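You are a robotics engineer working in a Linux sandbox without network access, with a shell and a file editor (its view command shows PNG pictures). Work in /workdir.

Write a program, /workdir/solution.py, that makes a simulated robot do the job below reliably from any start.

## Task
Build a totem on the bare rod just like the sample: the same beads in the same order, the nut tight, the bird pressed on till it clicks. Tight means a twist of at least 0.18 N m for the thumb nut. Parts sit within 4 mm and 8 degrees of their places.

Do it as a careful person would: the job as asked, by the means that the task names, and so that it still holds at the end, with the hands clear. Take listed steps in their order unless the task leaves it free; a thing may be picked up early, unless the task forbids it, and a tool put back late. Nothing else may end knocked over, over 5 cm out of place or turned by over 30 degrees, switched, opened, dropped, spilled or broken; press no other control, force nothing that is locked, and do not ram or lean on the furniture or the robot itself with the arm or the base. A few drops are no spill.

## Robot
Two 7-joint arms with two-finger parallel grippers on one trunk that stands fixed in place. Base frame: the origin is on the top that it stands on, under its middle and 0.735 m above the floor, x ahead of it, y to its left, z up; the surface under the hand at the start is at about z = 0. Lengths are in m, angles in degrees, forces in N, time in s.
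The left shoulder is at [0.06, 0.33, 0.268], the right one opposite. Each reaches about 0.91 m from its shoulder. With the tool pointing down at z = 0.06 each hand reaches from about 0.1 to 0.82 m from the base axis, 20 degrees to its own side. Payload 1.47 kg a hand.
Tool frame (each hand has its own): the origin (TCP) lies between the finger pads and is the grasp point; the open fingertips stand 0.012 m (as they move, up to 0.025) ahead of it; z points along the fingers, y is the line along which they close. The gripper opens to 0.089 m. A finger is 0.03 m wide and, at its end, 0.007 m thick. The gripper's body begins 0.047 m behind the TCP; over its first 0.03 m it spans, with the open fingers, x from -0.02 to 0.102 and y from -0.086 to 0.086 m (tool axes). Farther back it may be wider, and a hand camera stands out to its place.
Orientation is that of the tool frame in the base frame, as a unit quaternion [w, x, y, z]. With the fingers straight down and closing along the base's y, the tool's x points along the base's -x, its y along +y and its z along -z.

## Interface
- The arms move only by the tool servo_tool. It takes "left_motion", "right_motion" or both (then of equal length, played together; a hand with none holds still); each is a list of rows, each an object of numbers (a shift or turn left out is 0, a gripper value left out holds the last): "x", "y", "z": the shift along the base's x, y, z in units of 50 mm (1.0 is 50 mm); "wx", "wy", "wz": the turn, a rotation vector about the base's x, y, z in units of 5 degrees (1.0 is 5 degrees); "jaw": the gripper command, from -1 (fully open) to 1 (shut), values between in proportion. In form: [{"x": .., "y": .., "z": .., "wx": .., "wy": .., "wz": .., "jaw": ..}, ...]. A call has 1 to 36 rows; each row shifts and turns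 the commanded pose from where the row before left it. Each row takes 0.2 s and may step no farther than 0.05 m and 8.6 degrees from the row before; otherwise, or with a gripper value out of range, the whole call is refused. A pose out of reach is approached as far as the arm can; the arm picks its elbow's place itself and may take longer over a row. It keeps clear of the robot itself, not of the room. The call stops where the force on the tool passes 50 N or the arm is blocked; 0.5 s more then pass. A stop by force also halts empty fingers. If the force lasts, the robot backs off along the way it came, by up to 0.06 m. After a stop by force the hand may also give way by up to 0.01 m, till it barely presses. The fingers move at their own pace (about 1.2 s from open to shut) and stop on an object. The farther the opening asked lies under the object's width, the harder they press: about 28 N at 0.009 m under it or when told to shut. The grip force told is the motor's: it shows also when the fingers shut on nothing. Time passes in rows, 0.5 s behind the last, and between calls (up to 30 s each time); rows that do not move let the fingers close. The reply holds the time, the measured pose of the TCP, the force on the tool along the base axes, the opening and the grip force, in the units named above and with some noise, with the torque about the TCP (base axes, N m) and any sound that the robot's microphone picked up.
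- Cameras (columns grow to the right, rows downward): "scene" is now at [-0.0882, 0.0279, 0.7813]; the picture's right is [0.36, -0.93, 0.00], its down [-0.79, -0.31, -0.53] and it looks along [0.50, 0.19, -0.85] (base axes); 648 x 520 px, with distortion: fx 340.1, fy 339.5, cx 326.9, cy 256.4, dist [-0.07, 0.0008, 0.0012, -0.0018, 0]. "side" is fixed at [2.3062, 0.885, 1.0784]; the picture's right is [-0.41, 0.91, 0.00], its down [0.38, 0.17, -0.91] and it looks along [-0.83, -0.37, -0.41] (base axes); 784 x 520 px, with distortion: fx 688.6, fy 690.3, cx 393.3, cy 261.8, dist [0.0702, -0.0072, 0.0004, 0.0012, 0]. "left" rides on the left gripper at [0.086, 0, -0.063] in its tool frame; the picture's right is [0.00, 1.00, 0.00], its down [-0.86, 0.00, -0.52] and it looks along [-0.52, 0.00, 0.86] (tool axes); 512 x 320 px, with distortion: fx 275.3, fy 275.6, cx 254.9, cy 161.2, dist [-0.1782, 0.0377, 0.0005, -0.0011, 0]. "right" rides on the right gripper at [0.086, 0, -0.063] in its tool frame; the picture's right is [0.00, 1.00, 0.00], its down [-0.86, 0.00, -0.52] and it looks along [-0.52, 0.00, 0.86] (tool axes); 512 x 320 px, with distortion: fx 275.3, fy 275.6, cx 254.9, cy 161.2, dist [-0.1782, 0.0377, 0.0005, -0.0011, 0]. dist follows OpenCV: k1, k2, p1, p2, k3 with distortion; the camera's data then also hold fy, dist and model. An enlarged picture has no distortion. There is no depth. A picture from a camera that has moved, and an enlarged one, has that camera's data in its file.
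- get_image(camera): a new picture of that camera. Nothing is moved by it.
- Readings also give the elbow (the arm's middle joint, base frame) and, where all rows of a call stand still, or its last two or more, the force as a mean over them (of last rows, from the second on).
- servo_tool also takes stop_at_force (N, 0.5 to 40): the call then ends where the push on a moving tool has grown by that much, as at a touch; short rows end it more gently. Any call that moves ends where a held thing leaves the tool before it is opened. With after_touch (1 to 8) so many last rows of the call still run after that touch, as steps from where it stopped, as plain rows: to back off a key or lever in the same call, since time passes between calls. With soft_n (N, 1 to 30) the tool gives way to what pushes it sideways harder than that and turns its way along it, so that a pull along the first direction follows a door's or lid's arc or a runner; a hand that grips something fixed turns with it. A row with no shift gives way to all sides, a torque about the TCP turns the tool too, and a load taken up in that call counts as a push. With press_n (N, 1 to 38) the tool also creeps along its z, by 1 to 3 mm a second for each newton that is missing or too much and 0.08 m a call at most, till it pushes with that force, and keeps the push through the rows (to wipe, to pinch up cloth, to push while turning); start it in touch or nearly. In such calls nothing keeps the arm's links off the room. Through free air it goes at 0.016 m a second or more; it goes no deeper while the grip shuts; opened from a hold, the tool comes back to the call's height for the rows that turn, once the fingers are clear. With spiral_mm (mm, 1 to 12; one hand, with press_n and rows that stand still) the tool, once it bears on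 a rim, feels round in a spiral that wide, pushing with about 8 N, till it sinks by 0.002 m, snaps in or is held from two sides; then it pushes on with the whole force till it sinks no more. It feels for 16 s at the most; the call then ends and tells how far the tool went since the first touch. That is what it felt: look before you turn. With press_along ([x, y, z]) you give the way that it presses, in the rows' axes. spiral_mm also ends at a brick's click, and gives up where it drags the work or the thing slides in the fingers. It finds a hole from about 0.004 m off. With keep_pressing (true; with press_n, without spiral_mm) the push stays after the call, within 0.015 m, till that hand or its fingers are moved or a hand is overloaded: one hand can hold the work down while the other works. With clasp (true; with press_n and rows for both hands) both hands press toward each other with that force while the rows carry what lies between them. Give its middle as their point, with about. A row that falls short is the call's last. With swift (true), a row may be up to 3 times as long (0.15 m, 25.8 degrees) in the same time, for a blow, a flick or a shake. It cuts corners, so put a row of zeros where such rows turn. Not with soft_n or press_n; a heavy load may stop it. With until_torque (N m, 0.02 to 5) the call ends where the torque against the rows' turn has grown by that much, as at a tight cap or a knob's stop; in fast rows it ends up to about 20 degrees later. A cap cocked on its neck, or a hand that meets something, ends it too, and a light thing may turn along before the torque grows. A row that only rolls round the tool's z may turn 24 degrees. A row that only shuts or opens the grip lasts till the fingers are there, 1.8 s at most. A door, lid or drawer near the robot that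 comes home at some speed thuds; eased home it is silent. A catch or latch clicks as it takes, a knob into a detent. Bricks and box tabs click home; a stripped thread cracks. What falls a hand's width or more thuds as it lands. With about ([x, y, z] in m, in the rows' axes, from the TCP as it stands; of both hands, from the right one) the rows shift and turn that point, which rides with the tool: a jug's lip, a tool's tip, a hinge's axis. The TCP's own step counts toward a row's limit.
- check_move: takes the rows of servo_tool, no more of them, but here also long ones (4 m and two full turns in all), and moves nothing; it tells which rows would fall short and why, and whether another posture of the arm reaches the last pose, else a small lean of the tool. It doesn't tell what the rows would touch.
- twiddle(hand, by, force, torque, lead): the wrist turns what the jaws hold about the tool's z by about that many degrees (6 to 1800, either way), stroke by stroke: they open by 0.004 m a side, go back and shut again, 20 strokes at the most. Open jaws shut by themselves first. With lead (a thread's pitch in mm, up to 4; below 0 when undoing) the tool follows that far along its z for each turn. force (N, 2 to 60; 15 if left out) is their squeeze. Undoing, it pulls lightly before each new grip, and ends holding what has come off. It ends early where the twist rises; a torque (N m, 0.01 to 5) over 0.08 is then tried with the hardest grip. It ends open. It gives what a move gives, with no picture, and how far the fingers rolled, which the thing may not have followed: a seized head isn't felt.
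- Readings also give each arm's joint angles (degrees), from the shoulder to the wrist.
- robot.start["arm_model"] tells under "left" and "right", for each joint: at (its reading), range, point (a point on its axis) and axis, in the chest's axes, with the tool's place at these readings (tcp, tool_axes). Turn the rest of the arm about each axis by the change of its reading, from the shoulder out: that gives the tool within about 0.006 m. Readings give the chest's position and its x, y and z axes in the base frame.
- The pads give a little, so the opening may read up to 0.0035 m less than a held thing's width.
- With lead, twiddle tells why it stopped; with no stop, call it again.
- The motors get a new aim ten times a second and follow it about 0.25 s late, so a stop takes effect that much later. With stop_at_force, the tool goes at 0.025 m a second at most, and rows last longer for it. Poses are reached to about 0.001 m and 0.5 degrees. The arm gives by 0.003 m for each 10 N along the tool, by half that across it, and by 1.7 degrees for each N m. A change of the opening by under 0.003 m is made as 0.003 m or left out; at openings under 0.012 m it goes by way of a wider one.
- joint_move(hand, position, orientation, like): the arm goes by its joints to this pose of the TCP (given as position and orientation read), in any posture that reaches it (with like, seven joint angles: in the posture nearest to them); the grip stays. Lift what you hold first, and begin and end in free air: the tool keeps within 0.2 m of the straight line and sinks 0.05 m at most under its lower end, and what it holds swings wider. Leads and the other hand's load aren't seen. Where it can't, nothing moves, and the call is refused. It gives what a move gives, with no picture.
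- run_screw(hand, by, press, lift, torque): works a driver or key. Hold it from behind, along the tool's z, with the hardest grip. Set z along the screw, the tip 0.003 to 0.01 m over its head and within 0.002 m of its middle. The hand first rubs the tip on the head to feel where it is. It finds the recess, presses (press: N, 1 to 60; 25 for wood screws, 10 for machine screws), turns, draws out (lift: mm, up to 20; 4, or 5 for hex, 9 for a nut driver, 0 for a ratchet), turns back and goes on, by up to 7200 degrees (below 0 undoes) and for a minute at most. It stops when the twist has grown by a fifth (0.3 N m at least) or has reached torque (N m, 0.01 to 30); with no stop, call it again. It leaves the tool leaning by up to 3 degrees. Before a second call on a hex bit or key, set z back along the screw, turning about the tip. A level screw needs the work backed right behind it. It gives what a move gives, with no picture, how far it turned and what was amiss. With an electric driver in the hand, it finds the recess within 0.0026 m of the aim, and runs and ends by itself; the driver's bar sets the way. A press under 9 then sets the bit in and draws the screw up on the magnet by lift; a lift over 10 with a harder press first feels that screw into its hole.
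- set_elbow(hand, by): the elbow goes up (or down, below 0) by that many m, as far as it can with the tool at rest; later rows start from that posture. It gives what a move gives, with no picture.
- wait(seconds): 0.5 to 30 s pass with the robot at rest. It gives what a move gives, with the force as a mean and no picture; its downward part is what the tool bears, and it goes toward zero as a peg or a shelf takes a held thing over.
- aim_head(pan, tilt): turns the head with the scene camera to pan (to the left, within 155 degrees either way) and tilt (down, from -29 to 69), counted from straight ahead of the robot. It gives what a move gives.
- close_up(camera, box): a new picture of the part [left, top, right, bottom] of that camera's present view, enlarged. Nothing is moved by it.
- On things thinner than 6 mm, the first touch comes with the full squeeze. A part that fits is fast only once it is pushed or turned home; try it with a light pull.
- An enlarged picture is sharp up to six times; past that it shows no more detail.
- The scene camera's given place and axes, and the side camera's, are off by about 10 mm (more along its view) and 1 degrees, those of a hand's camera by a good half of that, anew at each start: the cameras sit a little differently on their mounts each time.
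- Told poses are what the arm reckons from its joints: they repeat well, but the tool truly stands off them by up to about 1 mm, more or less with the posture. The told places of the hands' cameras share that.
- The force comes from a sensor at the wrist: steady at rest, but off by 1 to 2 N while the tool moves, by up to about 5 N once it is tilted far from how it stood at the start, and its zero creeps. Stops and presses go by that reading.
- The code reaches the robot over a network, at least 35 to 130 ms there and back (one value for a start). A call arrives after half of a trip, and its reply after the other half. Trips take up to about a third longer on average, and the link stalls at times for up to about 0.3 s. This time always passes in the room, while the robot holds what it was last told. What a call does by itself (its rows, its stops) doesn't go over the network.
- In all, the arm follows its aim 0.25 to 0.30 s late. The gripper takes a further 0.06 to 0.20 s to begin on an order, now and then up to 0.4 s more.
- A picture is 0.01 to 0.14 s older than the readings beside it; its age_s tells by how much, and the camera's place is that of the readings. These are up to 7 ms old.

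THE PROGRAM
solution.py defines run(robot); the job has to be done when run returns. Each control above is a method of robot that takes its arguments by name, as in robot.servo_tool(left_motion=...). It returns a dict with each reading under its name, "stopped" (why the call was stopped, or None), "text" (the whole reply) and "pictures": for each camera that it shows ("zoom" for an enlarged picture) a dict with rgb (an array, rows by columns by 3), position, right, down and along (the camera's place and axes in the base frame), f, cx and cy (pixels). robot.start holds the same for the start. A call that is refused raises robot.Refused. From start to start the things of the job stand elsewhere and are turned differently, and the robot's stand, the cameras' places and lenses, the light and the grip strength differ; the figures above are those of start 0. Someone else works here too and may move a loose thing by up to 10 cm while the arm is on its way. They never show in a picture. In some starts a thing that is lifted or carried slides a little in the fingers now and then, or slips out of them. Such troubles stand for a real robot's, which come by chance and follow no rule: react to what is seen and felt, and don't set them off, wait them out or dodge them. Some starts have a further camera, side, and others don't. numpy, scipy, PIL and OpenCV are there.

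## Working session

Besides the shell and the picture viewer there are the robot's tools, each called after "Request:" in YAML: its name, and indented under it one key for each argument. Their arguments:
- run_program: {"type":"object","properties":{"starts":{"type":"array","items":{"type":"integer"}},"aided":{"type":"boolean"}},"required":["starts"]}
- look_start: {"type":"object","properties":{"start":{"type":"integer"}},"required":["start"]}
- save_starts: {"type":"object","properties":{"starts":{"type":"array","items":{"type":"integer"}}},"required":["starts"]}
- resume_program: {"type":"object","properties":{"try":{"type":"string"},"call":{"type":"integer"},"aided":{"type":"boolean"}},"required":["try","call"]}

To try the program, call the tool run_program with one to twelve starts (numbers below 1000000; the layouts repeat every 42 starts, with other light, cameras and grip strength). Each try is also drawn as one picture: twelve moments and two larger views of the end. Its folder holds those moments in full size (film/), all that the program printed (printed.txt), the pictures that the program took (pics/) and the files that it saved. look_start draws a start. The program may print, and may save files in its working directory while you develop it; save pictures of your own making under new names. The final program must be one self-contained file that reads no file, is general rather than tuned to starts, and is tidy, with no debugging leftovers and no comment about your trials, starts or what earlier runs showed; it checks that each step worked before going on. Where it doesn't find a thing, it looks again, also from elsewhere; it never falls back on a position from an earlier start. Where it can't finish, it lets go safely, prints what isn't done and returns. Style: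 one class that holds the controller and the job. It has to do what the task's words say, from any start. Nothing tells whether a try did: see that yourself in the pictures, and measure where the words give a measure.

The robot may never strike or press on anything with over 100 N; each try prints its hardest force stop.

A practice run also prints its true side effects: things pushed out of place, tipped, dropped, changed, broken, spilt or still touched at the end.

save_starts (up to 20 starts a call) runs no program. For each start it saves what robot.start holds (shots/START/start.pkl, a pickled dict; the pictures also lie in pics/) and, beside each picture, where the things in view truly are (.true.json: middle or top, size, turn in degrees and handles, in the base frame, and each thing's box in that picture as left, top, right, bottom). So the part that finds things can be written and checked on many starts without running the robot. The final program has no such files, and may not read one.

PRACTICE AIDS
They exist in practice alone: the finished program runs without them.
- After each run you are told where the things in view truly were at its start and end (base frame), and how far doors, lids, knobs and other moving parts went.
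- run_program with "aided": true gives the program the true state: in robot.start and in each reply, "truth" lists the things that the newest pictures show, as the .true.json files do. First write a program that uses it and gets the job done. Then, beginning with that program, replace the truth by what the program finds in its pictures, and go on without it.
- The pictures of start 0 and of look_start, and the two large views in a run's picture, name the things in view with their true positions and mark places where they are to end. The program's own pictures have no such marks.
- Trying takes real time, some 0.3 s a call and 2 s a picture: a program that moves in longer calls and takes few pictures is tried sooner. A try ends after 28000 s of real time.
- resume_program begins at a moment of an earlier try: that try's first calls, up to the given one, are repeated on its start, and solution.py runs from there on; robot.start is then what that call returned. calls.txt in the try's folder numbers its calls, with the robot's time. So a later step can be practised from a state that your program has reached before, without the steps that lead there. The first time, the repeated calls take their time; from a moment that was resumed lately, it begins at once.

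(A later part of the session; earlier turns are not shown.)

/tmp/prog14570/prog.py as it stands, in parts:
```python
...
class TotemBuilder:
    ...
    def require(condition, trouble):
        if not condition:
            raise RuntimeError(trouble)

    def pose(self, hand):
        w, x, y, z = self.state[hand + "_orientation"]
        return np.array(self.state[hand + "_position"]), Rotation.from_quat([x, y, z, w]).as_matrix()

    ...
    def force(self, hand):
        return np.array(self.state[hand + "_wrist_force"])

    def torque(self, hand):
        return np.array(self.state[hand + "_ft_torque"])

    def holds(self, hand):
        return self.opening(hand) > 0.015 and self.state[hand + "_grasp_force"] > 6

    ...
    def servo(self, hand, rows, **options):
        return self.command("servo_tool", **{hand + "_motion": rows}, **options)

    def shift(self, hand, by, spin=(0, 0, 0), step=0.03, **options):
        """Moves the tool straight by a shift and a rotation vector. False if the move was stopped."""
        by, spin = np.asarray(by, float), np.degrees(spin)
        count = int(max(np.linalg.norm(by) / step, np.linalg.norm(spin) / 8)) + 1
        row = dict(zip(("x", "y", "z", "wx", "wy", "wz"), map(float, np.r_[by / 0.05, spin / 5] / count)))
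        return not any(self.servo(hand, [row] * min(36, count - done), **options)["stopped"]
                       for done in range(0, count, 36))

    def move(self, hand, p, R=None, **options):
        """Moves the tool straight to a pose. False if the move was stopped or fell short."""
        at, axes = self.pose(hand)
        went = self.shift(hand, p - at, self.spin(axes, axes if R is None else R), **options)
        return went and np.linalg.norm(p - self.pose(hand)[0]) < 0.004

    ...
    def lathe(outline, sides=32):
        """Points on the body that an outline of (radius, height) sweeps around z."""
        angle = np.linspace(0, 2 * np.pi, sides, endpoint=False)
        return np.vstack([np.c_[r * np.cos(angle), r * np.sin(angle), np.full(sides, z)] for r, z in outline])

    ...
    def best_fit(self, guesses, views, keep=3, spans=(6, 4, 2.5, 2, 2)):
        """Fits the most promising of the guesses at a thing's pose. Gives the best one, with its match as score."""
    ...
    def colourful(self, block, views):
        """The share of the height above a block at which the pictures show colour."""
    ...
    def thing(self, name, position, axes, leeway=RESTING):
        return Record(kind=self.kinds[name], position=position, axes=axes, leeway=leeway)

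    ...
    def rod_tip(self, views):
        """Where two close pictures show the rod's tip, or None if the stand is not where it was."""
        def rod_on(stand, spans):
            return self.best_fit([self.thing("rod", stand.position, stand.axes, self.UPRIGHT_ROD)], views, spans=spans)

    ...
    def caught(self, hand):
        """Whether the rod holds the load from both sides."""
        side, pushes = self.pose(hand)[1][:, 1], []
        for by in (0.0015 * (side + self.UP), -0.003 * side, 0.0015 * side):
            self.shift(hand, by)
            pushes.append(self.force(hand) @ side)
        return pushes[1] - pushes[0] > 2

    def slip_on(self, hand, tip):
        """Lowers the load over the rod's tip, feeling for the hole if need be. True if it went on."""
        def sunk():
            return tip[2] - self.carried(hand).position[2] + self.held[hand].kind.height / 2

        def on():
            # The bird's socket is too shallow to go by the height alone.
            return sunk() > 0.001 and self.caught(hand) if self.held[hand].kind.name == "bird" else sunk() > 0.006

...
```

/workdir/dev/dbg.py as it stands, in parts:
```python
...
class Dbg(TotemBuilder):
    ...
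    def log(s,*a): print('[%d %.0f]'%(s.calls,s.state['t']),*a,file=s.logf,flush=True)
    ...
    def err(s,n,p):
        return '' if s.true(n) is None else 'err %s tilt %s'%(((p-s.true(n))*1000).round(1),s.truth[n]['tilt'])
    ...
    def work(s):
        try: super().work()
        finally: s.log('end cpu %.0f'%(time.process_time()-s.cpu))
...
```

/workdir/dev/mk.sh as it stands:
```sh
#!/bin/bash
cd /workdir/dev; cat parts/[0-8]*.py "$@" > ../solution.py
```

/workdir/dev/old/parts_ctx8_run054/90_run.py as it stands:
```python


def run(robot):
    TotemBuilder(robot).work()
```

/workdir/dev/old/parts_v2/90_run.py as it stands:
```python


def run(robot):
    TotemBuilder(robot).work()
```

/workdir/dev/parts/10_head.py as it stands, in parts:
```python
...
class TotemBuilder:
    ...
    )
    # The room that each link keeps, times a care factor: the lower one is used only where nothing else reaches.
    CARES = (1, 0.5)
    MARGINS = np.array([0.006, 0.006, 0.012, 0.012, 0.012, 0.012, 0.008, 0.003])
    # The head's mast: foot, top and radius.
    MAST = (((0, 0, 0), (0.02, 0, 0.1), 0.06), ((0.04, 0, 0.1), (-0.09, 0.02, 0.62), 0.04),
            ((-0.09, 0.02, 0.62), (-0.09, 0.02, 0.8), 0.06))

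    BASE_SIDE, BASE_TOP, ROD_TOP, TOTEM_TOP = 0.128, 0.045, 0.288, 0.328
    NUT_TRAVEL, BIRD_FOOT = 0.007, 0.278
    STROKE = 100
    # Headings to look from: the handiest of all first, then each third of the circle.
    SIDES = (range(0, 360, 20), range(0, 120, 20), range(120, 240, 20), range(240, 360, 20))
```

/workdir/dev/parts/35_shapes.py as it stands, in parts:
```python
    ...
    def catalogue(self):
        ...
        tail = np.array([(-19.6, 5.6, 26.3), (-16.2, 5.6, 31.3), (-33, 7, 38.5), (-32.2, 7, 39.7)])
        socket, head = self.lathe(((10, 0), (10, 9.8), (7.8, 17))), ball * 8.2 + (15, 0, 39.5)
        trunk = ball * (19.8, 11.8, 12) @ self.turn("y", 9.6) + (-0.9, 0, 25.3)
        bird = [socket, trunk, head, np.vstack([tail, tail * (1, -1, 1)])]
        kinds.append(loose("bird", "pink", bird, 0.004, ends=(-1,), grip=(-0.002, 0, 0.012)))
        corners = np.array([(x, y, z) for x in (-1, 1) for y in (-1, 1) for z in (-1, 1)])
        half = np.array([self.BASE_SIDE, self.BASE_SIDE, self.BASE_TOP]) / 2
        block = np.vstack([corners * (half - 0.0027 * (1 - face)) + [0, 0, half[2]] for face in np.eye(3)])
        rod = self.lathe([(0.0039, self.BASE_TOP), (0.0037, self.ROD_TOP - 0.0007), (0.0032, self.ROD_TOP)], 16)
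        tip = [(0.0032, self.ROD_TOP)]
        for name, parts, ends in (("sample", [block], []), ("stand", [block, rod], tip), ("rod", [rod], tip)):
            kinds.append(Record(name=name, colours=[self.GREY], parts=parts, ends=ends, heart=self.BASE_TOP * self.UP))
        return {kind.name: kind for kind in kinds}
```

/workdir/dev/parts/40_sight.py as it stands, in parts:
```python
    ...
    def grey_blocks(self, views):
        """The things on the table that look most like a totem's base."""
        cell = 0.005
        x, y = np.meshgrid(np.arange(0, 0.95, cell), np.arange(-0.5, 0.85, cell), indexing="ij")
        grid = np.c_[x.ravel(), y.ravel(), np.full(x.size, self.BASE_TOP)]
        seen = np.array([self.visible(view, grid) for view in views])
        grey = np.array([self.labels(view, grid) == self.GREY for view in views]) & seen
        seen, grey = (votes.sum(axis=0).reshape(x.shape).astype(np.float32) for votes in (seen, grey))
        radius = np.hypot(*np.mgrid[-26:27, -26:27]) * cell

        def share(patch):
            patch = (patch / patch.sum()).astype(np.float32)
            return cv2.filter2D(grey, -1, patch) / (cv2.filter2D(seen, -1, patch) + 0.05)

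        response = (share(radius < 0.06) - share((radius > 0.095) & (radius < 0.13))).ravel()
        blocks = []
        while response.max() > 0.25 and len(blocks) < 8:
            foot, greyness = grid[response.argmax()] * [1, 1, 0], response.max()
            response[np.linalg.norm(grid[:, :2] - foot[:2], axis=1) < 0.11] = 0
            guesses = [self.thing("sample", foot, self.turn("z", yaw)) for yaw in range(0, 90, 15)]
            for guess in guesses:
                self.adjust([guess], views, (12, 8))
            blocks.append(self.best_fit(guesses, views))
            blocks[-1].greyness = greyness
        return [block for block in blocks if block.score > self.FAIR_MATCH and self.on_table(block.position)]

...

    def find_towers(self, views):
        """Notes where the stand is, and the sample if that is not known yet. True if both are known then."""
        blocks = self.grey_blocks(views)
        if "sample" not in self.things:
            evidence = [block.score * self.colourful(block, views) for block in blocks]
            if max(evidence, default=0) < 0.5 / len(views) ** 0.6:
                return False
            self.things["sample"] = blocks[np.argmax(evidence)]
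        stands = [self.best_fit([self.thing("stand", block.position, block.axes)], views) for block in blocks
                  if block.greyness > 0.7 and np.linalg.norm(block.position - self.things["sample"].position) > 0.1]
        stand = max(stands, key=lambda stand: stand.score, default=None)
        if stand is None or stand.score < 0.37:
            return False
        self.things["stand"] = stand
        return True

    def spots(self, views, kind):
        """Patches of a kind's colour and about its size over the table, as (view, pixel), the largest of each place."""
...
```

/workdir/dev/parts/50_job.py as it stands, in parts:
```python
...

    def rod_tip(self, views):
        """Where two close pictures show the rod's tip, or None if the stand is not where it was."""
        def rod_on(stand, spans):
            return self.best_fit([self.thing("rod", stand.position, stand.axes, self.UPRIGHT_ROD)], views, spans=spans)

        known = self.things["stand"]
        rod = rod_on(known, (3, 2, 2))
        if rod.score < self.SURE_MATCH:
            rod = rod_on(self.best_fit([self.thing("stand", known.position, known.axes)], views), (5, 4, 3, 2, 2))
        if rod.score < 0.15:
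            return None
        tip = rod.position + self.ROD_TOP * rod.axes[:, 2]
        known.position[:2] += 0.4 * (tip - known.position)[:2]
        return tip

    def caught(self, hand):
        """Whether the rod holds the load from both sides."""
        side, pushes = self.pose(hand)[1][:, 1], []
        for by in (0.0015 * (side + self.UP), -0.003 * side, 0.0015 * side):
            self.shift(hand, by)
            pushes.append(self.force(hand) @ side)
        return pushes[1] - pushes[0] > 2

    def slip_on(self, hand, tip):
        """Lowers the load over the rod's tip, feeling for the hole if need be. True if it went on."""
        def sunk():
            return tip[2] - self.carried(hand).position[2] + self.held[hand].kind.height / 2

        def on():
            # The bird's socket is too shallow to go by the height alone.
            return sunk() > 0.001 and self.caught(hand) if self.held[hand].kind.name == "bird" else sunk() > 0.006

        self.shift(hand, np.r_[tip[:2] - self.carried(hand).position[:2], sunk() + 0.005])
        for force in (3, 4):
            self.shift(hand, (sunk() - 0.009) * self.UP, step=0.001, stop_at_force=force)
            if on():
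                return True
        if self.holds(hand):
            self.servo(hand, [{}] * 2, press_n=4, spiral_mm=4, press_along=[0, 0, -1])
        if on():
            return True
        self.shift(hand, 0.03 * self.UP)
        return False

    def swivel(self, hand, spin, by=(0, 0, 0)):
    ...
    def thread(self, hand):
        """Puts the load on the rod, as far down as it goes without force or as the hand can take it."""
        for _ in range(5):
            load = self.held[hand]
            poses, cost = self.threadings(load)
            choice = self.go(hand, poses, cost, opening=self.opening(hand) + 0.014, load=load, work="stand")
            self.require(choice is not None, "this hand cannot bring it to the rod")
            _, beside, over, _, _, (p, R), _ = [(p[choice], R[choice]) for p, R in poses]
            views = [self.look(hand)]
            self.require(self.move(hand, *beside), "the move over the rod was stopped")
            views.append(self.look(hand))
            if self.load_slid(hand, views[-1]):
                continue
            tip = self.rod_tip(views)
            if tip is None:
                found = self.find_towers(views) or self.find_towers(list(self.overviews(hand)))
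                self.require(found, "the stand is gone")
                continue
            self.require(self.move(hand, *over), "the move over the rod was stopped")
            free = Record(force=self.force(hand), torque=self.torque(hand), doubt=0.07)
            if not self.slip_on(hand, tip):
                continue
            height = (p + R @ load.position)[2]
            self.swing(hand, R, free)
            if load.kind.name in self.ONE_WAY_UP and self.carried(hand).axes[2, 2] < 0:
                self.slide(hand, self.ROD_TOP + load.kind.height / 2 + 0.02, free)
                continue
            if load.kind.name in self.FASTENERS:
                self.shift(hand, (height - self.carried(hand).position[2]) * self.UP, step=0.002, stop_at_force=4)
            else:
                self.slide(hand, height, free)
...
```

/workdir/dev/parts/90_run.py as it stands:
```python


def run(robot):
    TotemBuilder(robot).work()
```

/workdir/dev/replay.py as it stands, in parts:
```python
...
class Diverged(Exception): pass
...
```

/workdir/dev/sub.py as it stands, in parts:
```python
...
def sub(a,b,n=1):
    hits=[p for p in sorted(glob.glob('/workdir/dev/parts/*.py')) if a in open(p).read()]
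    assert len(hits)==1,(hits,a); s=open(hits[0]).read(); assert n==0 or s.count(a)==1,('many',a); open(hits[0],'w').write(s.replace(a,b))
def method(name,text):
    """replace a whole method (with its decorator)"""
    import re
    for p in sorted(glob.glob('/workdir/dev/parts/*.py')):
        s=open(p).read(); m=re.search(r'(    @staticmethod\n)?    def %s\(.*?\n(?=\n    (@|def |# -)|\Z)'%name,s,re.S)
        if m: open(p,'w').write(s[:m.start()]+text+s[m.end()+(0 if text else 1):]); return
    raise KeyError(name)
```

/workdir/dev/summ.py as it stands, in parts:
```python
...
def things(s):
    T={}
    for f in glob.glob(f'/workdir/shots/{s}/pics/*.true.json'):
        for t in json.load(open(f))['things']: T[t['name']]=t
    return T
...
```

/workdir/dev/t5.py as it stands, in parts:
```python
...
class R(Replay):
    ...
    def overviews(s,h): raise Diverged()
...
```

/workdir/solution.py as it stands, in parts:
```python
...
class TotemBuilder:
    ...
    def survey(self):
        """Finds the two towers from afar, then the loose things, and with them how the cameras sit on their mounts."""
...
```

```bash
cd /workdir/dev; cp -r parts old/parts_v3; cat sub.py; cat > e.py <<'EOF'
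from sub import *
sub("while response.max() > 0.25 and len(blocks) < 8:","while response.max() > 0.45 and len(blocks) < 8:")
sub('''        stands = [self.best_fit([self.thing("stand", block.position, block.axes)], views) for block in blocks
                  if block.greyness > 0.7 and np.linalg.norm(block.position - self.things["sample"].position) > 0.1]
        stand = max(stands, key=lambda stand: stand.score, default=None)
        if stand is None or stand.score < 0.37:
            return False
        self.things["stand"] = stand
        return True
''','''        stands = [self.best_fit([self.thing("stand", block.position, block.axes)], views) for block in blocks
                  if block.greyness > 0.7 and np.linalg.norm(block.position - self.things["sample"].position) > 0.1]
        for stand in sorted(stands, key=lambda stand: -stand.score):
            # A patch of floor can look like the base, but neither a rod nor beads rise from it.
            if stand.score > 0.37 and self.rod_on(stand, views).score + self.colourful(stand, views) > self.GOOD_MATCH:
                self.things["stand"] = stand
                return True
        return False
''')
sub('''    def find_towers(self, views):''','''    def rod_on(self, stand, views, spans=(5, 4, 3, 2, 2)):
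        """The best fit of a rod over the middle of a stand."""
        return self.best_fit([self.thing("rod", stand.position, stand.axes, self.UPRIGHT_ROD)], views, spans=spans)

    def find_towers(self, views):''')
method('rod_tip','''    def rod_tip(self, views):
        """Where two close pictures show the rod's tip, or None if they do not."""
        known = self.things["stand"]
        rod = self.rod_on(known, views, (3, 2, 2))
        if rod.score < self.SURE_MATCH:
            rod = self.rod_on(self.best_fit([self.thing("stand", known.position, known.axes)], views), views)
        if rod.score < self.FAIR_MATCH:
            return None
        tip = rod.position + self.ROD_TOP * rod.axes[:, 2]
        known.position[:2] += 0.4 * (tip - known.position)[:2]
        return tip
''')
method('caught','''    def caught(self, hand):
        """Whether the rod holds the load from both sides."""
        side, pushes = self.pose(hand)[1][:, 1], []
        sway = self.held[hand].kind.ends[0][0] - self.ROD_RADIUS + 0.0012
        for by in (sway * side + 0.0015 * self.UP, -2 * sway * side, sway * side):
            self.shift(hand, by)
            pushes.append(self.force(hand) @ side)
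        return pushes[1] - pushes[0] > 1.5
''')
sub('''            # The bird's socket is too shallow to go by the height alone.
            return sunk() > 0.001 and self.caught(hand) if self.held[hand].kind.name == "bird" else sunk() > 0.006
''','''            return sunk() > (0.001 if self.held[hand].kind.name == "bird" else 0.006) and self.caught(hand)
''')
sub("BASE_SIDE, BASE_TOP, ROD_TOP, TOTEM_TOP = 0.128, 0.045, 0.288, 0.328","BASE_SIDE, BASE_TOP, ROD_RADIUS, ROD_TOP, TOTEM_TOP = 0.128, 0.045, 0.0037, 0.288, 0.328")
sub("rod = self.lathe([(0.0039, self.BASE_TOP), (0.0037, self.ROD_TOP - 0.0007), (0.0032, self.ROD_TOP)], 16)\n        tip = [(0.0032, self.ROD_TOP)]",
    "tip = [(0.0032, self.ROD_TOP)]\n        rod = self.lathe([(0.0039, self.BASE_TOP), (self.ROD_RADIUS, self.ROD_TOP - 0.0007), *tip], 16)")
sub('''        for _ in range(5):
            load = self.held[hand]
''','''        misses = 0
        for _ in range(6):
            load = self.held[hand]
''')
sub('''            if tip is None:
                found = self.find_towers(views) or self.find_towers(list(self.overviews(hand)))
                self.require(found, "the stand is gone")
                continue
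            self.require(self.move(hand, *over), "the move over the rod was stopped")
            free = Record(force=self.force(hand), torque=self.torque(hand), doubt=0.07)
            if not self.slip_on(hand, tip):
                continue
''','''            self.require(tip is None or self.move(hand, *over), "the move over the rod was stopped")
            free = Record(force=self.force(hand), torque=self.torque(hand), doubt=0.07)
            if tip is None or not self.slip_on(hand, tip):
                misses += 1
                if misses > 1:
                    self.find_towers(list(self.overviews(hand)))
                continue
''')
EOF
python e.py; diff -r old/parts_v3 parts | grep -c .; awk 'length>120' parts/*.py
```

```text
import glob
def sub(a,b,n=1):
    hits=[p for p in sorted(glob.glob('/workdir/dev/parts/*.py')) if a in open(p).read()]
    assert len(hits)==1,(hits,a); s=open(hits[0]).read(); assert n==0 or s.count(a)==1,('many',a); open(hits[0],'w').write(s.replace(a,b))
def method(name,text):
    """replace a whole method (with its decorator)"""
    import re
    for p in sorted(glob.glob('/workdir/dev/parts/*.py')):
        s=open(p).read(); m=re.search(r'(    @staticmethod\n)?    def %s\(.*?\n(?=\n    (@|def |# -)|\Z)'%name,s,re.S)
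        if m: open(p,'w').write(s[:m.start()]+text+s[m.end()+(0 if text else 1):]); return
    raise KeyError(name)
85
```

```bash
cd /workdir/dev; cat > e.py <<'EOF'
from sub import *
sub('''            self.shift(hand, (sunk() - 0.009) * self.UP, step=0.001, stop_at_force=force)
            if on():
                return True
        if self.holds(hand):
            self.servo(hand, [{}] * 2, press_n=4, spiral_mm=4, press_along=[0, 0, -1])
        if on():
            return True
        self.shift(hand, 0.03 * self.UP)
        return False
''','''            touched = not self.shift(hand, (sunk() - 0.009) * self.UP, step=0.001, stop_at_force=force)
            if on():
                return True
        if touched and self.holds(hand):
            self.servo(hand, [{}] * 2, press_n=4, spiral_mm=4, press_along=[0, 0, -1])
            if on():
                return True
        self.shift(hand, (sunk() + 0.025) * self.UP)
        return False
''')
sub('"""Lowers the load over the rod\'s tip, feeling for the hole if need be. True if it went on."""','"""Lowers the load over the rod\'s tip, feeling for the hole if need be. True if it is felt to be on."""')
EOF
python e.py; cat > r_inj.py <<'EOF'
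class Inj(Dbg):
    OFF={'saucer':(0.04,0.03),'drum':(-0.008,0.005),'bell':(-0.02,0.025),'nut':(0.003,-0.004)}
    def thread(s,h):
        o=s.OFF.pop(s.held[h].kind.name,None)
        if o: s.things['stand'].position=s.things['stand'].position+(*o,0); s.log('INJECT',o)
        return super().thread(h)
    def find_towers(s,v):
        r=super().find_towers(v); s.log('find_towers',len(v),r,s.err('stand',s.things['stand'].position) if r else ''); return r
def run(robot): Inj(robot).work()
EOF
./mk.sh dbg.py r_inj.py
```

```text
(no output)
```

Request:
run_program:
  starts: [139]
  aided: true

```text
start 139: the program ran to its end; ended at 904 s after 478 calls; force stops 0; side effects: none; picture: runs/071_start139/film.png
truly, at the start (base frame, m): totem stand middle [0.471, 0.387, 0.144], turned 115.0 degrees; ball bead middle [0.406, 0.006, 0.02], turned 138.0 degrees; saucer bead middle [0.428, 0.576, 0.009], turned 141.0 degrees; drum bead middle [0.408, 0.192, 0.015], turned 149.0 degrees; bell bead middle [0.566, 0.554, 0.017], turned 85.0 degrees; berry bead middle [0.488, 0.247, 0.014], turned -10.0 degrees; thumb nut middle [0.353, 0.265, 0.007], turned -129.0 degrees; bird finial middle [0.583, 0.106, 0.012], turned 15.0 degrees; sample totem middle [0.163, 0.51, 0.163], turned 125.0 degrees; barrel bead middle [0.47, 0.14, 0.023], turned 90.0 degrees; cone bead middle [0.56, 0.24, 0.016], turned 90.0 degrees
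truly, at the end (base frame, m): totem stand middle [0.471, 0.387, 0.144], turned 115.0 degrees; ball bead middle [0.472, 0.386, 0.065], turned -81.0 degrees; saucer bead middle [0.472, 0.387, 0.094], turned 82.0 degrees; melon bead middle [0.47, 0.387, 0.121], turned 113.0 degrees; drum bead middle [0.47, 0.387, 0.154], turned 134.0 degrees; bell bead middle [0.472, 0.388, 0.216], turned 106.0 degrees; berry bead middle [0.471, 0.388, 0.246], turned 0.0 degrees; thumb nut middle [0.471, 0.387, 0.267], turned 178.0 degrees; bird finial middle [0.472, 0.388, 0.303], turned -159.0 degrees; sample totem middle [0.163, 0.51, 0.163], turned 125.0 degrees
```

```bash
uptime; ps aux --sort=-%cpu | head -5; cd /workdir/runs/071_start139; cat printed.txt; grep -v "swivel\|  load\|confirm\|approach\|  lift" log.txt | cut -c1-170 | head -120
```

```text
 04:45:02 up 19:15,  0 users,  load average: 0.37, 0.16, 0.10
USER       PID %CPU %MEM    VSZ   RSS TTY      STAT START   TIME COMMAND
root      9670  0.5  0.0      0     0 ?        I    Dec27   2:32 [kdamond.0]
root         1  0.4  0.3  67100 14620 ?        S<Ll Dec27   5:28 /process_api --firecracker-init --addr 0.0.0.0:2024 --max-ws-buffer-size 32768 --block-local-connections --log-vsock-port 5002 --control-vsock-port 5001 --listen-vsock-port 2024 --tcp-readiness-only --auth-required
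root     14646  0.1  0.0      0     0 ?        I    04:43   0:00 [kworker/0:2-virtio_vsock]
[9 16] find_towers 2 True err [6.4 2.4 0. ] tilt 0
[51 88] survey samp 0.56/2 stan 0.45/1 diam 0.70/1 melo 0.68/1 drum 0.67/1 bell 0.62/2 bird 0.61/1 barr 0.61/1 ball 0.60/1 nut 0.60/0 sauc 0.54/2 berr 0.54/1 cone 0.46/1 
[54 96] read 54 ball saucer melon drum diamond bell berry
[57 99] read 57 ball saucer melon drum diamond bell berry
[57 99] ==== CKPT ball cpu 18
[69 114] ==== CKPT thread cpu 20
[74 120]   tip 72 0.69 [-0.2  0.1 -0.8] lean -0 err [ 0.1  1.1 -0.7] REL(tool) [0.3 0.  1.3]
[78 126]    servo l [0.4711, 0.3867, 0.3051] F [-1.2, 2.5, -1.7] T [0.04, -0.02, 0.0] o 0.0467 17.2  
[79 127]    servo l [0.4697, 0.3888, 0.3049] F [-0.9, -1.7, -0.3] T [0.01, -0.01, 0.0] o 0.0467 17.7  
[80 128]    servo l [0.4705, 0.3874, 0.3053] F [-0.2, -0.2, -0.8] T [0.05, -0.04, 0.02] o 0.0467 17.8  
[80 128]   caught True
[85 140]    servo l [0.4749, 0.3895, 0.1421] F [-0.6, 0.1, -0.7] T [-0.02, -0.09, 0.08] o 0.0467 17.1 stopped in row 27 (left hand): FORCE 
[86 144]   let go, above seat 6 lean 50 F [-0.8  0.2 -0.3]
[89 146]   on_rod ball 89 True 0.76 [ 0.4 -1.2  0.9]
[89 146] ==== CKPT saucer cpu 21
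[102 163] INJECT (0.04, 0.03)
[102 163] ==== CKPT thread cpu 23
[107 169]   tip 105 0.17 None lean -0 
[111 172]   tip 109 0.18 None lean -0 
[123 190] find_towers 4 True err [ 0.5  0.8 -0. ] tilt 0
[127 197]   tip 125 0.68 [-0.2  0.1 -0.9] lean 0 err [ 0.2  1.  -0.9] REL(tool) [ 2.  -0.5 -0.6]
[130 202]    servo l [0.4718, 0.3887, 0.3132] F [-1.1, -0.5, 0.0] T [0.07, -0.02, 0.01] o 0.0548 16.0 stopped in row 10 (left hand): FORCE 
[131 203]    servo l [0.4716, 0.3886, 0.3129] F [-1.4, -0.7, 0.2] T [0.07, -0.01, 0.02] o 0.0548 15.5 stopped in row 5 (left hand): FORCE 
[132 212]    servo l [0.4705, 0.3882, 0.251] F [-1.7, -0.4, -0.1] T [0.08, -0.05, 0.01] o 0.0548 16.4  ['the left tool went since the first touch: [-0.0009, -0.0005, -0.0
[133 213]    servo l [0.4698, 0.3871, 0.2532] F [-0.6, 0.8, -0.8] T [0.08, -0.06, 0.01] o 0.0548 16.4  
[134 214]    servo l [0.4703, 0.3888, 0.2527] F [-4.5, -3.4, 0.1] T [0.06, -0.02, 0.0] o 0.0548 16.3  
[135 215]    servo l [0.4702, 0.3887, 0.2526] F [-0.9, -0.6, -0.6] T [0.09, -0.07, 0.01] o 0.0548 16.1  
[135 215]   caught True
[142 230]   let go, above seat 5 lean 50 F [-0.3 -0.3  0.1]
[145 233]   on_rod saucer 145 True 0.76 [0.5 0.5 0.6]
[145 233] ==== CKPT melon cpu 30
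[159 251] ==== CKPT thread cpu 32
[169 261]   tip 167 0.72 [-0.3 -0.1 -1.9] lean -14 err [-0.1  0.7 -1.9] REL(tool) [ 0.5 -0.1  0.5]
[173 268]    servo l [0.4684, 0.3887, 0.3094] F [2.6, -0.3, -2.1] T [0.03, -0.12, 0.01] o 0.046 17.5  
[174 268]    servo l [0.4711, 0.3883, 0.3086] F [-3.4, 0.2, -0.8] T [0.0, 0.03, 0.01] o 0.046 16.9  
[175 269]    servo l [0.4704, 0.3894, 0.3095] F [-0.5, -0.1, -0.8] T [-0.01, -0.08, 0.01] o 0.046 16.8  
[175 269]   caught True
[181 282]   let go, above seat 7 lean 50 F [ 0.8 -0.1  0.5]
[184 285]   on_rod melon 184 True 0.58 [-0.3 -0.2  0. ]
[184 285] ==== CKPT drum cpu 35
[196 299] INJECT (-0.008, 0.005)
[196 299] ==== CKPT thread cpu 36
[201 304]   tip 199 0.81 [ 4.7 -3.1 -0.2] lean -0 err [ 0.1  0.6 -0.2] REL(tool) [-1.   0.3  0.9]
[205 311]    servo l [0.4691, 0.3881, 0.3078] F [1.9, 0.2, -0.6] T [0.07, -0.09, 0.01] o 0.0405 16.6  
[206 312]    servo l [0.4719, 0.3886, 0.307] F [-3.0, -1.4, -0.6] T [0.03, -0.01, 0.01] o 0.0405 16.8  
[207 313]    servo l [0.4704, 0.3885, 0.3076] F [-0.3, -0.5, -0.6] T [0.08, -0.05, 0.01] o 0.0405 16.4  
[207 313]   caught True
[217 328]   let go, above seat 5 lean -75 F [-1.1  0.1 -0.8]
[220 331]   on_rod drum 220 True 0.71 [ 3.9 -0.7  2.8]
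[220 331] ==== CKPT diamond cpu 38
[234 355] ==== CKPT thread cpu 43
[239 360]   tip 237 0.52 [-1.5 -0.1  1.6] lean 30 err [-7.2  3.5  1.6] REL(tool) [-3.1  8.4 -1.5]
[242 365]    servo l [0.4641, 0.391, 0.3171] F [-0.7, -0.6, 0.5] T [0.1, -0.04, -0.01] o 0.0515 17.8 stopped in row 11 (left hand): FORCE 
[243 367]    servo l [0.4641, 0.391, 0.3171] F [-0.7, -0.6, 0.7] T [0.1, -0.05, -0.01] o 0.0515 17.1 stopped in row 4 (left hand): FORCE 
[244 384]    servo l [0.465, 0.3915, 0.3172] F [-1.0, 1.6, 4.1] T [0.16, -0.06, -0.01] o 0.0515 17.1  ['the left tool went since the first touch: [0.0011, 0.0007, 0.0]']
[249 388]   tip 247 0.51 [-0.9  0.2  0.8] lean 30 err [-7.2  4.1  0.8] REL(tool) [-2.9  8.  -0.4]
[252 394]    servo l [0.4635, 0.3909, 0.3171] F [-0.6, -0.4, 0.7] T [0.09, -0.03, 0.0] o 0.0515 17.3 stopped in row 12 (left hand): FORCE 
[253 396]    servo l [0.4635, 0.3909, 0.3171] F [-0.7, -0.5, 0.6] T [0.09, -0.05, -0.01] o 0.0515 17.3 stopped in row 4 (left hand): FORCE 
[254 413]    servo l [0.4643, 0.3918, 0.3174] F [-1.4, 0.7, 3.9] T [0.13, -0.09, -0.04] o 0.0515 16.9  ['the left tool went since the first touch: [0.0011, 0.0007, 0.0]']
[266 426] find_towers 4 True err [-0.2  1.1 -0. ] tilt 0
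[270 432]   tip 268 0.81 [0.3 0.1 0.3] lean 30 err [0.2 1.3 0.2] REL(tool) [-2.3  0.7  0.1]
[273 437]    servo l [0.4707, 0.3885, 0.3162] F [-1.3, -1.5, -0.3] T [0.12, -0.07, -0.01] o 0.0508 15.9 stopped in row 10 (left hand): FORCE 
[274 439]    servo l [0.4708, 0.3884, 0.3161] F [-0.9, -0.8, 0.2] T [0.11, -0.03, 0.0] o 0.0508 16.7 stopped in row 5 (left hand): FORCE 
[275 447]    servo l [0.47, 0.3878, 0.2542] F [-0.5, -1.1, -0.4] T [0.13, -0.08, -0.02] o 0.0508 16.0  ['the left tool went since the first touch: [-0.0009, -0.0005, -0.0
[276 448]    servo l [0.469, 0.3877, 0.2551] F [2.9, -3.6, -2.2] T [0.14, -0.07, -0.01] o 0.0508 15.7  
[277 449]    servo l [0.4713, 0.3868, 0.2545] F [-5.5, -1.4, -0.8] T [0.15, -0.09, -0.01] o 0.0508 16.1  
[278 450]    servo l [0.4702, 0.3879, 0.2553] F [-1.0, -0.9, -1.2] T [0.12, -0.13, -0.04] o 0.0508 16.1  
[278 450]   caught True
[279 451]   let go, above seat 50 lean 30 F [-0.4 -1.  -0.9]
[282 454]   on_rod diamond 282 True 0.81 [-0.6  0.4  1. ]
[282 454] ==== CKPT bell cpu 50
[295 470] INJECT (-0.02, 0.025)
[295 470] ==== CKPT thread cpu 51
[300 476]   tip 298 0.18 None lean -0 
[304 480]   tip 302 0.17 None lean -0 
[315 492] find_towers 4 True err [ 0.1  1.1 -0. ] tilt 0
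[319 498]   tip 317 0.68 [ 0.   0.  -0.9] lean -0 err [ 0.1  1.2 -1. ] REL(tool) [ 0.2 -0.7  1.4]
[323 506]    servo l [0.4694, 0.3882, 0.305] F [3.7, -0.1, -2.6] T [0.02, -0.14, 0.02] o 0.0512 15.8  
[324 506]    servo l [0.4718, 0.3888, 0.3044] F [-4.5, -3.4, -1.0] T [-0.03, -0.03, 0.0] o 0.0512 16.5  
[325 507]    servo l [0.4711, 0.389, 0.3048] F [0.0, -2.5, -1.8] T [-0.01, -0.1, 0.01] o 0.0512 16.8  
[325 507]   caught True
[327 511]   let go, above seat 20 lean 0 F [-0.4 -0.5 -1.1]
[330 514]   on_rod bell 330 True 0.75 [ 1.4 -0.4  0.5]
[330 514] ==== CKPT berry cpu 57
[342 527] ==== CKPT thread cpu 59
[346 531]   tip 344 0.55 [ 0.8 -0.4  1.5] lean -0 err [1.5 0.4 1.5] REL(tool) [ 1.4  0.2 -2.3]
[350 537]    servo l [0.4703, 0.3866, 0.3106] F [-0.8, 1.5, -1.1] T [0.09, -0.06, 0.0] o 0.0355 16.0  
[351 538]    servo l [0.4715, 0.3884, 0.3101] F [-3.4, -2.9, -0.3] T [0.0, 0.02, 0.02] o 0.0355 15.5  
[352 539]    servo l [0.4714, 0.3883, 0.31] F [-1.2, -0.5, -0.6] T [0.07, -0.03, 0.01] o 0.0355 15.7  
[352 539]   caught True
[353 542]   let go, above seat 5 lean -0 F [-0.8 -0.5 -0.3]
[356 544]   on_rod berry 356 True 0.76 [-0.1  0.4  0.4]
[356 544] ==== CKPT nut cpu 60
[368 558] INJECT (0.003, -0.004)
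[368 558] ==== CKPT thread cpu 61
[374 564]   tip 372 0.69 [-2.   2.7 -1.4] lean 0 err [ 0.3  1.3 -1.4] REL(tool) [ 0.3 -0.4  2.2]
[378 571]    servo l [0.47, 0.3876, 0.3066] F [0.0, 0.4, -1.0] T [0.02, -0.1, 0.01] o 0.0295 16.7  
[379 572]    servo l [0.4711, 0.3884, 0.307] F [-5.5, -1.9, 0.1] T [0.02, 0.05, -0.01] o 0.0295 16.6  
[380 573]    servo l [0.4709, 0.3883, 0.3068] F [-1.1, -0.2, -0.7] T [0.03, -0.05, 0.0] o 0.0295 16.3  
[380 573]   caught True
[381 575]    servo l [0.4703, 0.3882, 0.2961] F [-0.8, -0.4, 0.0] T [0.06, -0.03, 0.01] o 0.0295 16.4 stopped in row 7 (left hand): FORCE 
[381 575]   let go, above seat 7 lean 0 F [-0.8 -0.4  0. ]
[384 577]   on_rod nut 384 True 0.68 [-1.7  1.5  9.4]
[384 577] ==== CKPT tighten cpu 62
[389 593]    twidd l [0.4691, 0.3854, 0.2932] F [-0.3, -0.3, -0.4] T [0.05, -0.05, -0.01] o 0.0428 0.1  ['fingers rolled: 100.0', 'strokes: 2']
[391 604]    twidd l [0.4708, 0.3881, 0.2935] F [-0.6, -0.3, -0.3] T [0.04, -0.1, 0.0] o 0.044 0.0  ['fingers rolled: 100.0', 'strokes: 2']
[393 616]    twidd l [0.4713, 0.3885, 0.2926] F [-0.4, -0.5, -0.2] T [0.09, -0.07, -0.01] o 0.044 0.2  ['fingers rolled: 100.0', 'strokes: 2']
[395 627]    twidd l [0.4706, 0.388, 0.2923] F [-0.6, -0.4, -0.5] T [0.08, -0.1, 0.0] o 0.0447 0.1  ['fingers rolled: 100.0', 'strokes: 2']
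[397 638]    twidd l [0.4708, 0.3881, 0.2919] F [-0.6, -0.2, -0.4] T [0.05, -0.1, 0.0] o 0.0445 0.0  ['fingers rolled: 100.0', 'strokes: 2']
[399 649]    twidd l [0.4707, 0.3879, 0.2918] F [-0.5, -0.4, -0.5] T [0.05, -0.06, 0.0] o 0.042 0.1  ['fingers rolled: 100.0', 'strokes: 2']
[401 660]    twidd l [0.4707, 0.3878, 0.2912] F [-0.6, -0.5, -0.6] T [0.08, -0.08, -0.01] o 0.044 0.0  ['fingers rolled: 100.0', 'strokes: 2']
[403 671]    twidd l [0.4706, 0.388, 0.2913] F [-0.6, -0.3, -0.4] T [0.05, -0.1, 0.0] o 0.0447 0.0  ['fingers rolled: 100.0', 'strokes: 2']
[405 683]    twidd l [0.4705, 0.3879, 0.2909] F [-0.6, -0.4, -0.5] T [0.07, -0.1, 0.0] o 0.0445 0.1  ['fingers rolled: 100.0', 'strokes: 2']
[407 694]    twidd l [0.4709, 0.3883, 0.2904] F [-0.7, -0.5, -0.6] T [0.09, -0.11, 0.01] o 0.0425 0.1  ['fingers rolled: 100.0', 'strokes: 2']
[409 705]    twidd l [0.4704, 0.3877, 0.2898] F [-0.6, -0.5, -0.5] T [0.09, -0.09, 0.0] o 0.042 0.1  ['fingers rolled: 100.0', 'strokes: 2']
[411 716]    twidd l [0.4707, 0.3878, 0.2899] F [-0.7, -0.5, -0.5] T [0.09, -0.11, 0.01] o 0.044 0.1  ['fingers rolled: 100.0', 'strokes: 2']
[413 728]    twidd l [0.4704, 0.3876, 0.2896] F [-0.8, -0.5, -0.6] T [0.09, -0.12, 0.01] o 0.0447 0.0  ['fingers rolled: 100.0', 'strokes: 2']
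[415 739]    twidd l [0.4705, 0.3875, 0.289] F [-0.7, -0.5, -0.4] T [0.08, -0.11, -0.01] o 0.0445 0.2  ['fingers rolled: 100.0', 'strokes: 2']
[417 750]    twidd l [0.4707, 0.388, 0.2885] F [-0.8, -0.5, -0.3] T [0.08, -0.13, 0.0] o 0.042 0.1  ['fingers rolled: 100.0', 'strokes: 2']
[419 761]    twidd l [0.471, 0.3879, 0.2885] F [-0.6, -0.3, -0.4] T [0.07, -0.09, 0.0] o 0.044 0.1  ['fingers rolled: 100.0', 'strokes: 2']
```

```bash
cd /workdir/runs; for d in 066_* 067_* 068_* 071_*; do echo $d $(stat -c '%y' $d/solution.py | cut -c12-19) $(stat -c '%y' $d/calls.txt | cut -c12-19) $(stat -c '%y' $d/film.png | cut -c12-19) $(ls -tr --time-style=+%T -l $d/pics | sed -n '2p;$p' | awk '{print $6}') $(wc -l < $d/calls.txt); done; ls -l --time-style=+%T 071_start139/*.ckpt | awk '{print $6,$7}' | sort | head -30; tail -25 071_start139/log.txt | cut -c1-150
```

```text
066_start124 02:22:36 00:00:00 00:00:00 00:00:00 00:00:00 412
066_start127 02:22:37 00:00:00 00:00:00 00:00:00 00:00:00 611
067_start133 03:05:21 00:00:00 00:00:00 00:00:00 00:00:00 383
067_start134 03:05:17 00:00:00 00:00:00 00:00:00 00:00:00 375
067_start135 03:06:44 00:00:00 00:00:00 00:00:00 00:00:00 398
067_start136 03:06:46 00:00:00 00:00:00 00:00:00 00:00:00 388
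067_start137 03:04:25 00:00:00 00:00:00 00:00:00 00:00:00 383
067_start138 03:04:23 00:00:00 00:00:00 00:00:00 00:00:00 378
067_start139 03:06:40 00:00:00 00:00:00 00:00:00 00:00:00 145
067_start140 03:04:25 00:00:00 00:00:00 00:00:00 00:00:00 411
067_start141 03:05:22 00:00:00 00:00:00 00:00:00 00:00:00 389
067_start166 03:04:25 00:00:00 00:00:00 00:00:00 00:00:00 406
067_start169 03:05:38 00:00:00 00:00:00 00:00:00 00:00:00 424
068_start139 03:48:17 00:00:00 00:00:00 00:00:00 00:00:00 85
071_start139 04:10:26 00:00:00 00:00:00 00:00:00 00:00:00 478
04:12:55 071_start139/57_ball.ckpt
04:13:21 071_start139/69_thread.ckpt
04:14:14 071_start139/89_saucer.ckpt
04:14:34 071_start139/102_thread.ckpt
04:16:58 071_start139/145_melon.ckpt
04:17:28 071_start139/159_thread.ckpt
04:18:59 071_start139/184_drum.ckpt
04:19:28 071_start139/196_thread.ckpt
04:20:55 071_start139/220_diamond.ckpt
04:21:45 071_start139/234_thread.ckpt
04:26:50 071_start139/282_bell.ckpt
04:27:20 071_start139/295_thread.ckpt
04:29:01 071_start139/330_berry.ckpt
04:29:25 071_start139/342_thread.ckpt
04:29:59 071_start139/356_nut.ckpt
04:30:20 071_start139/368_thread.ckpt
04:30:57 071_start139/384_tighten.ckpt
04:41:47 071_start139/435_bird.ckpt
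04:42:10 071_start139/447_thread.ckpt
04:43:32 071_start139/475_press.ckpt
[429 818]    twidd l [0.4705, 0.3879, 0.2876] F [-0.8, -0.5, -0.6] T [0.09, -0.13, 0.01] o 0.044 0.0  ['fingers rolled: 100.0', 'strokes: 2']
[431 829]    twidd l [0.4705, 0.3875, 0.2869] F [-0.7, -0.3, -0.6] T [0.06, -0.12, 0.01] o 0.0447 0.2  ['fingers rolled: 100.0', 'strokes: 2']
[433 845]    twidd l [0.4707, 0.3877, 0.2867] F [-0.8, -0.6, -0.6] T [0.11, -0.12, 0.01] o 0.0445 0.0 the twist at the wrist rose to the torque asked 
[435 848] ==== CKPT bird cpu 63
[438 854] approach bird left tilt 0 cpu 0
[446 863]   lift [-29.  29.  79.] inland -10 -> 27
[447 863]   load 447 0.76 slide 0.2 turn 0.3 o 0.062 16.7 err [ 2.6  1.6 -0.1] tilt 84
[447 863] ==== CKPT thread cpu 64
[452 871]   load 452 0.59 slide 0.7 turn 0.0 o 0.062 17.3 err [-2.6  1.6  0.6] tilt 1
[452 871]   tip 450 0.66 [-1.3  1.9 -1.4] lean 85 err [ 0.1  1.7 -1.4] REL(tool) [ 2.  -2.7 -0.1]
[455 875]    servo l [0.4752, 0.3777, 0.3244] F [-1.9, -1.0, 0.0] T [0.13, 0.01, -0.17] o 0.062 17.4 stopped in row 8 (left hand): FORCE 
[456 876]    servo l [0.4754, 0.378, 0.3246] F [-2.0, -1.2, 0.4] T [0.12, 0.01, -0.18] o 0.062 17.0 stopped in row 3 (left hand): FORCE 
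[457 881]    servo l [0.4743, 0.378, 0.3177] F [-1.6, -0.7, 0.6] T [0.15, 0.0, -0.17] o 0.062 17.1 stopped in row 2 (left hand): it sank and bears aga
[458 882]    servo l [0.4733, 0.378, 0.3188] F [1.4, -0.1, -0.8] T [0.18, -0.11, -0.22] o 0.062 17.5  
[459 883]    servo l [0.4748, 0.378, 0.3185] F [-5.4, -1.4, -1.7] T [0.08, 0.11, -0.11] o 0.062 17.3  
[460 884]    servo l [0.4744, 0.3781, 0.3196] F [-2.0, -0.8, -0.3] T [0.15, 0.02, -0.15] o 0.062 17.2  
[460 884]   caught True
[461 885]    servo l [0.4743, 0.3784, 0.3176] F [-1.4, -0.9, 0.5] T [0.16, -0.01, -0.17] o 0.062 17.3 stopped in row 3 (left hand): FORCE 
[472 895]    servo l [0.4746, 0.3778, 0.3154] F [-5.4, -1.7, 20.0] T [0.28, 0.03, -0.23] o 0.062 27.1  ['heard: snap']
[472 895]   pressed 2.2 [-5.4 -1.7 20. ] True
[472 895]   let go, above seat 0 lean 85 F [-5.4 -1.7 20. ]
[475 898]   on_rod bird 475 True 0.73 [-1.  -0.2  1.3]
[475 898] ==== CKPT press cpu 66
[475 898] snapped True
[478 904] end cpu 66
```

```bash
cd /workdir/dev; cat > t5.py <<'EOF'
from replay import *
runs=[os.path.basename(d) for p in('055','056','058','067') for d in sorted(glob.glob(f'/workdir/runs/{p}_*')) if int(d.split('start')[1])<140]
class R(Replay):
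    def overviews(s,h): raise Diverged()
for run in runs[int(sys.argv[1])::2]:
    s=R(run)
    try: s.survey()
    except Diverged as e: print(run[-3:],len(s.shown),'%.0f/%.0f'%(s.err('stand'),s.err('sample')),e,end=' | ')
EOF
(python t5.py 0 > /tmp/a0.txt &  python t5.py 1 > /tmp/a1.txt; wait); cat /tmp/a0.txt /tmp/a1.txt; ./mk.sh parts/90_run.py; cp ../solution.py old/final_v4.py; cp -r parts old/parts_v4; md5sum ../solution.py; awk 'length>120' ../solution.py
```

```text
100 2 5/13  | 102 2 1/3  | 104 2 8/17  | 106 2 11/19  | 108 2 8/13  | 110 2 3/6  | 112 2 6/12  | 114 2 12/20  | 116 3 11/21  | 118 2 8/10  | 120 2 6/16  | 122 2 8/7  | 124 2 7/12  | 126 2 3/nan  | 128 2 2/4  | 130 2 3/12  | 132 2 1/2  | 134 2 4/12  | 136 2 5/6  | 138 2 9/16  | 101 3 13/14  | 103 2 9/12  | 105 2 6/7  | 107 3 20/25  | 109 2 12/16  | 111 2 5/4  | 113 2 6/10  | 115 2 8/14  | 117 2 5/nan  | 119 2 1/1  | 121 2 3/4  | 123 2 8/6  | 125 2 12/9  | 127 4 14/24  | 129 2 12/20  | 131 2 10/13  | 133 2 4/11  | 135 2 11/16  | 137 2 2/8  | 139 2 14/18  | d41d5755af8d8c4c7acff0eaaca4d944  ../solution.py
```

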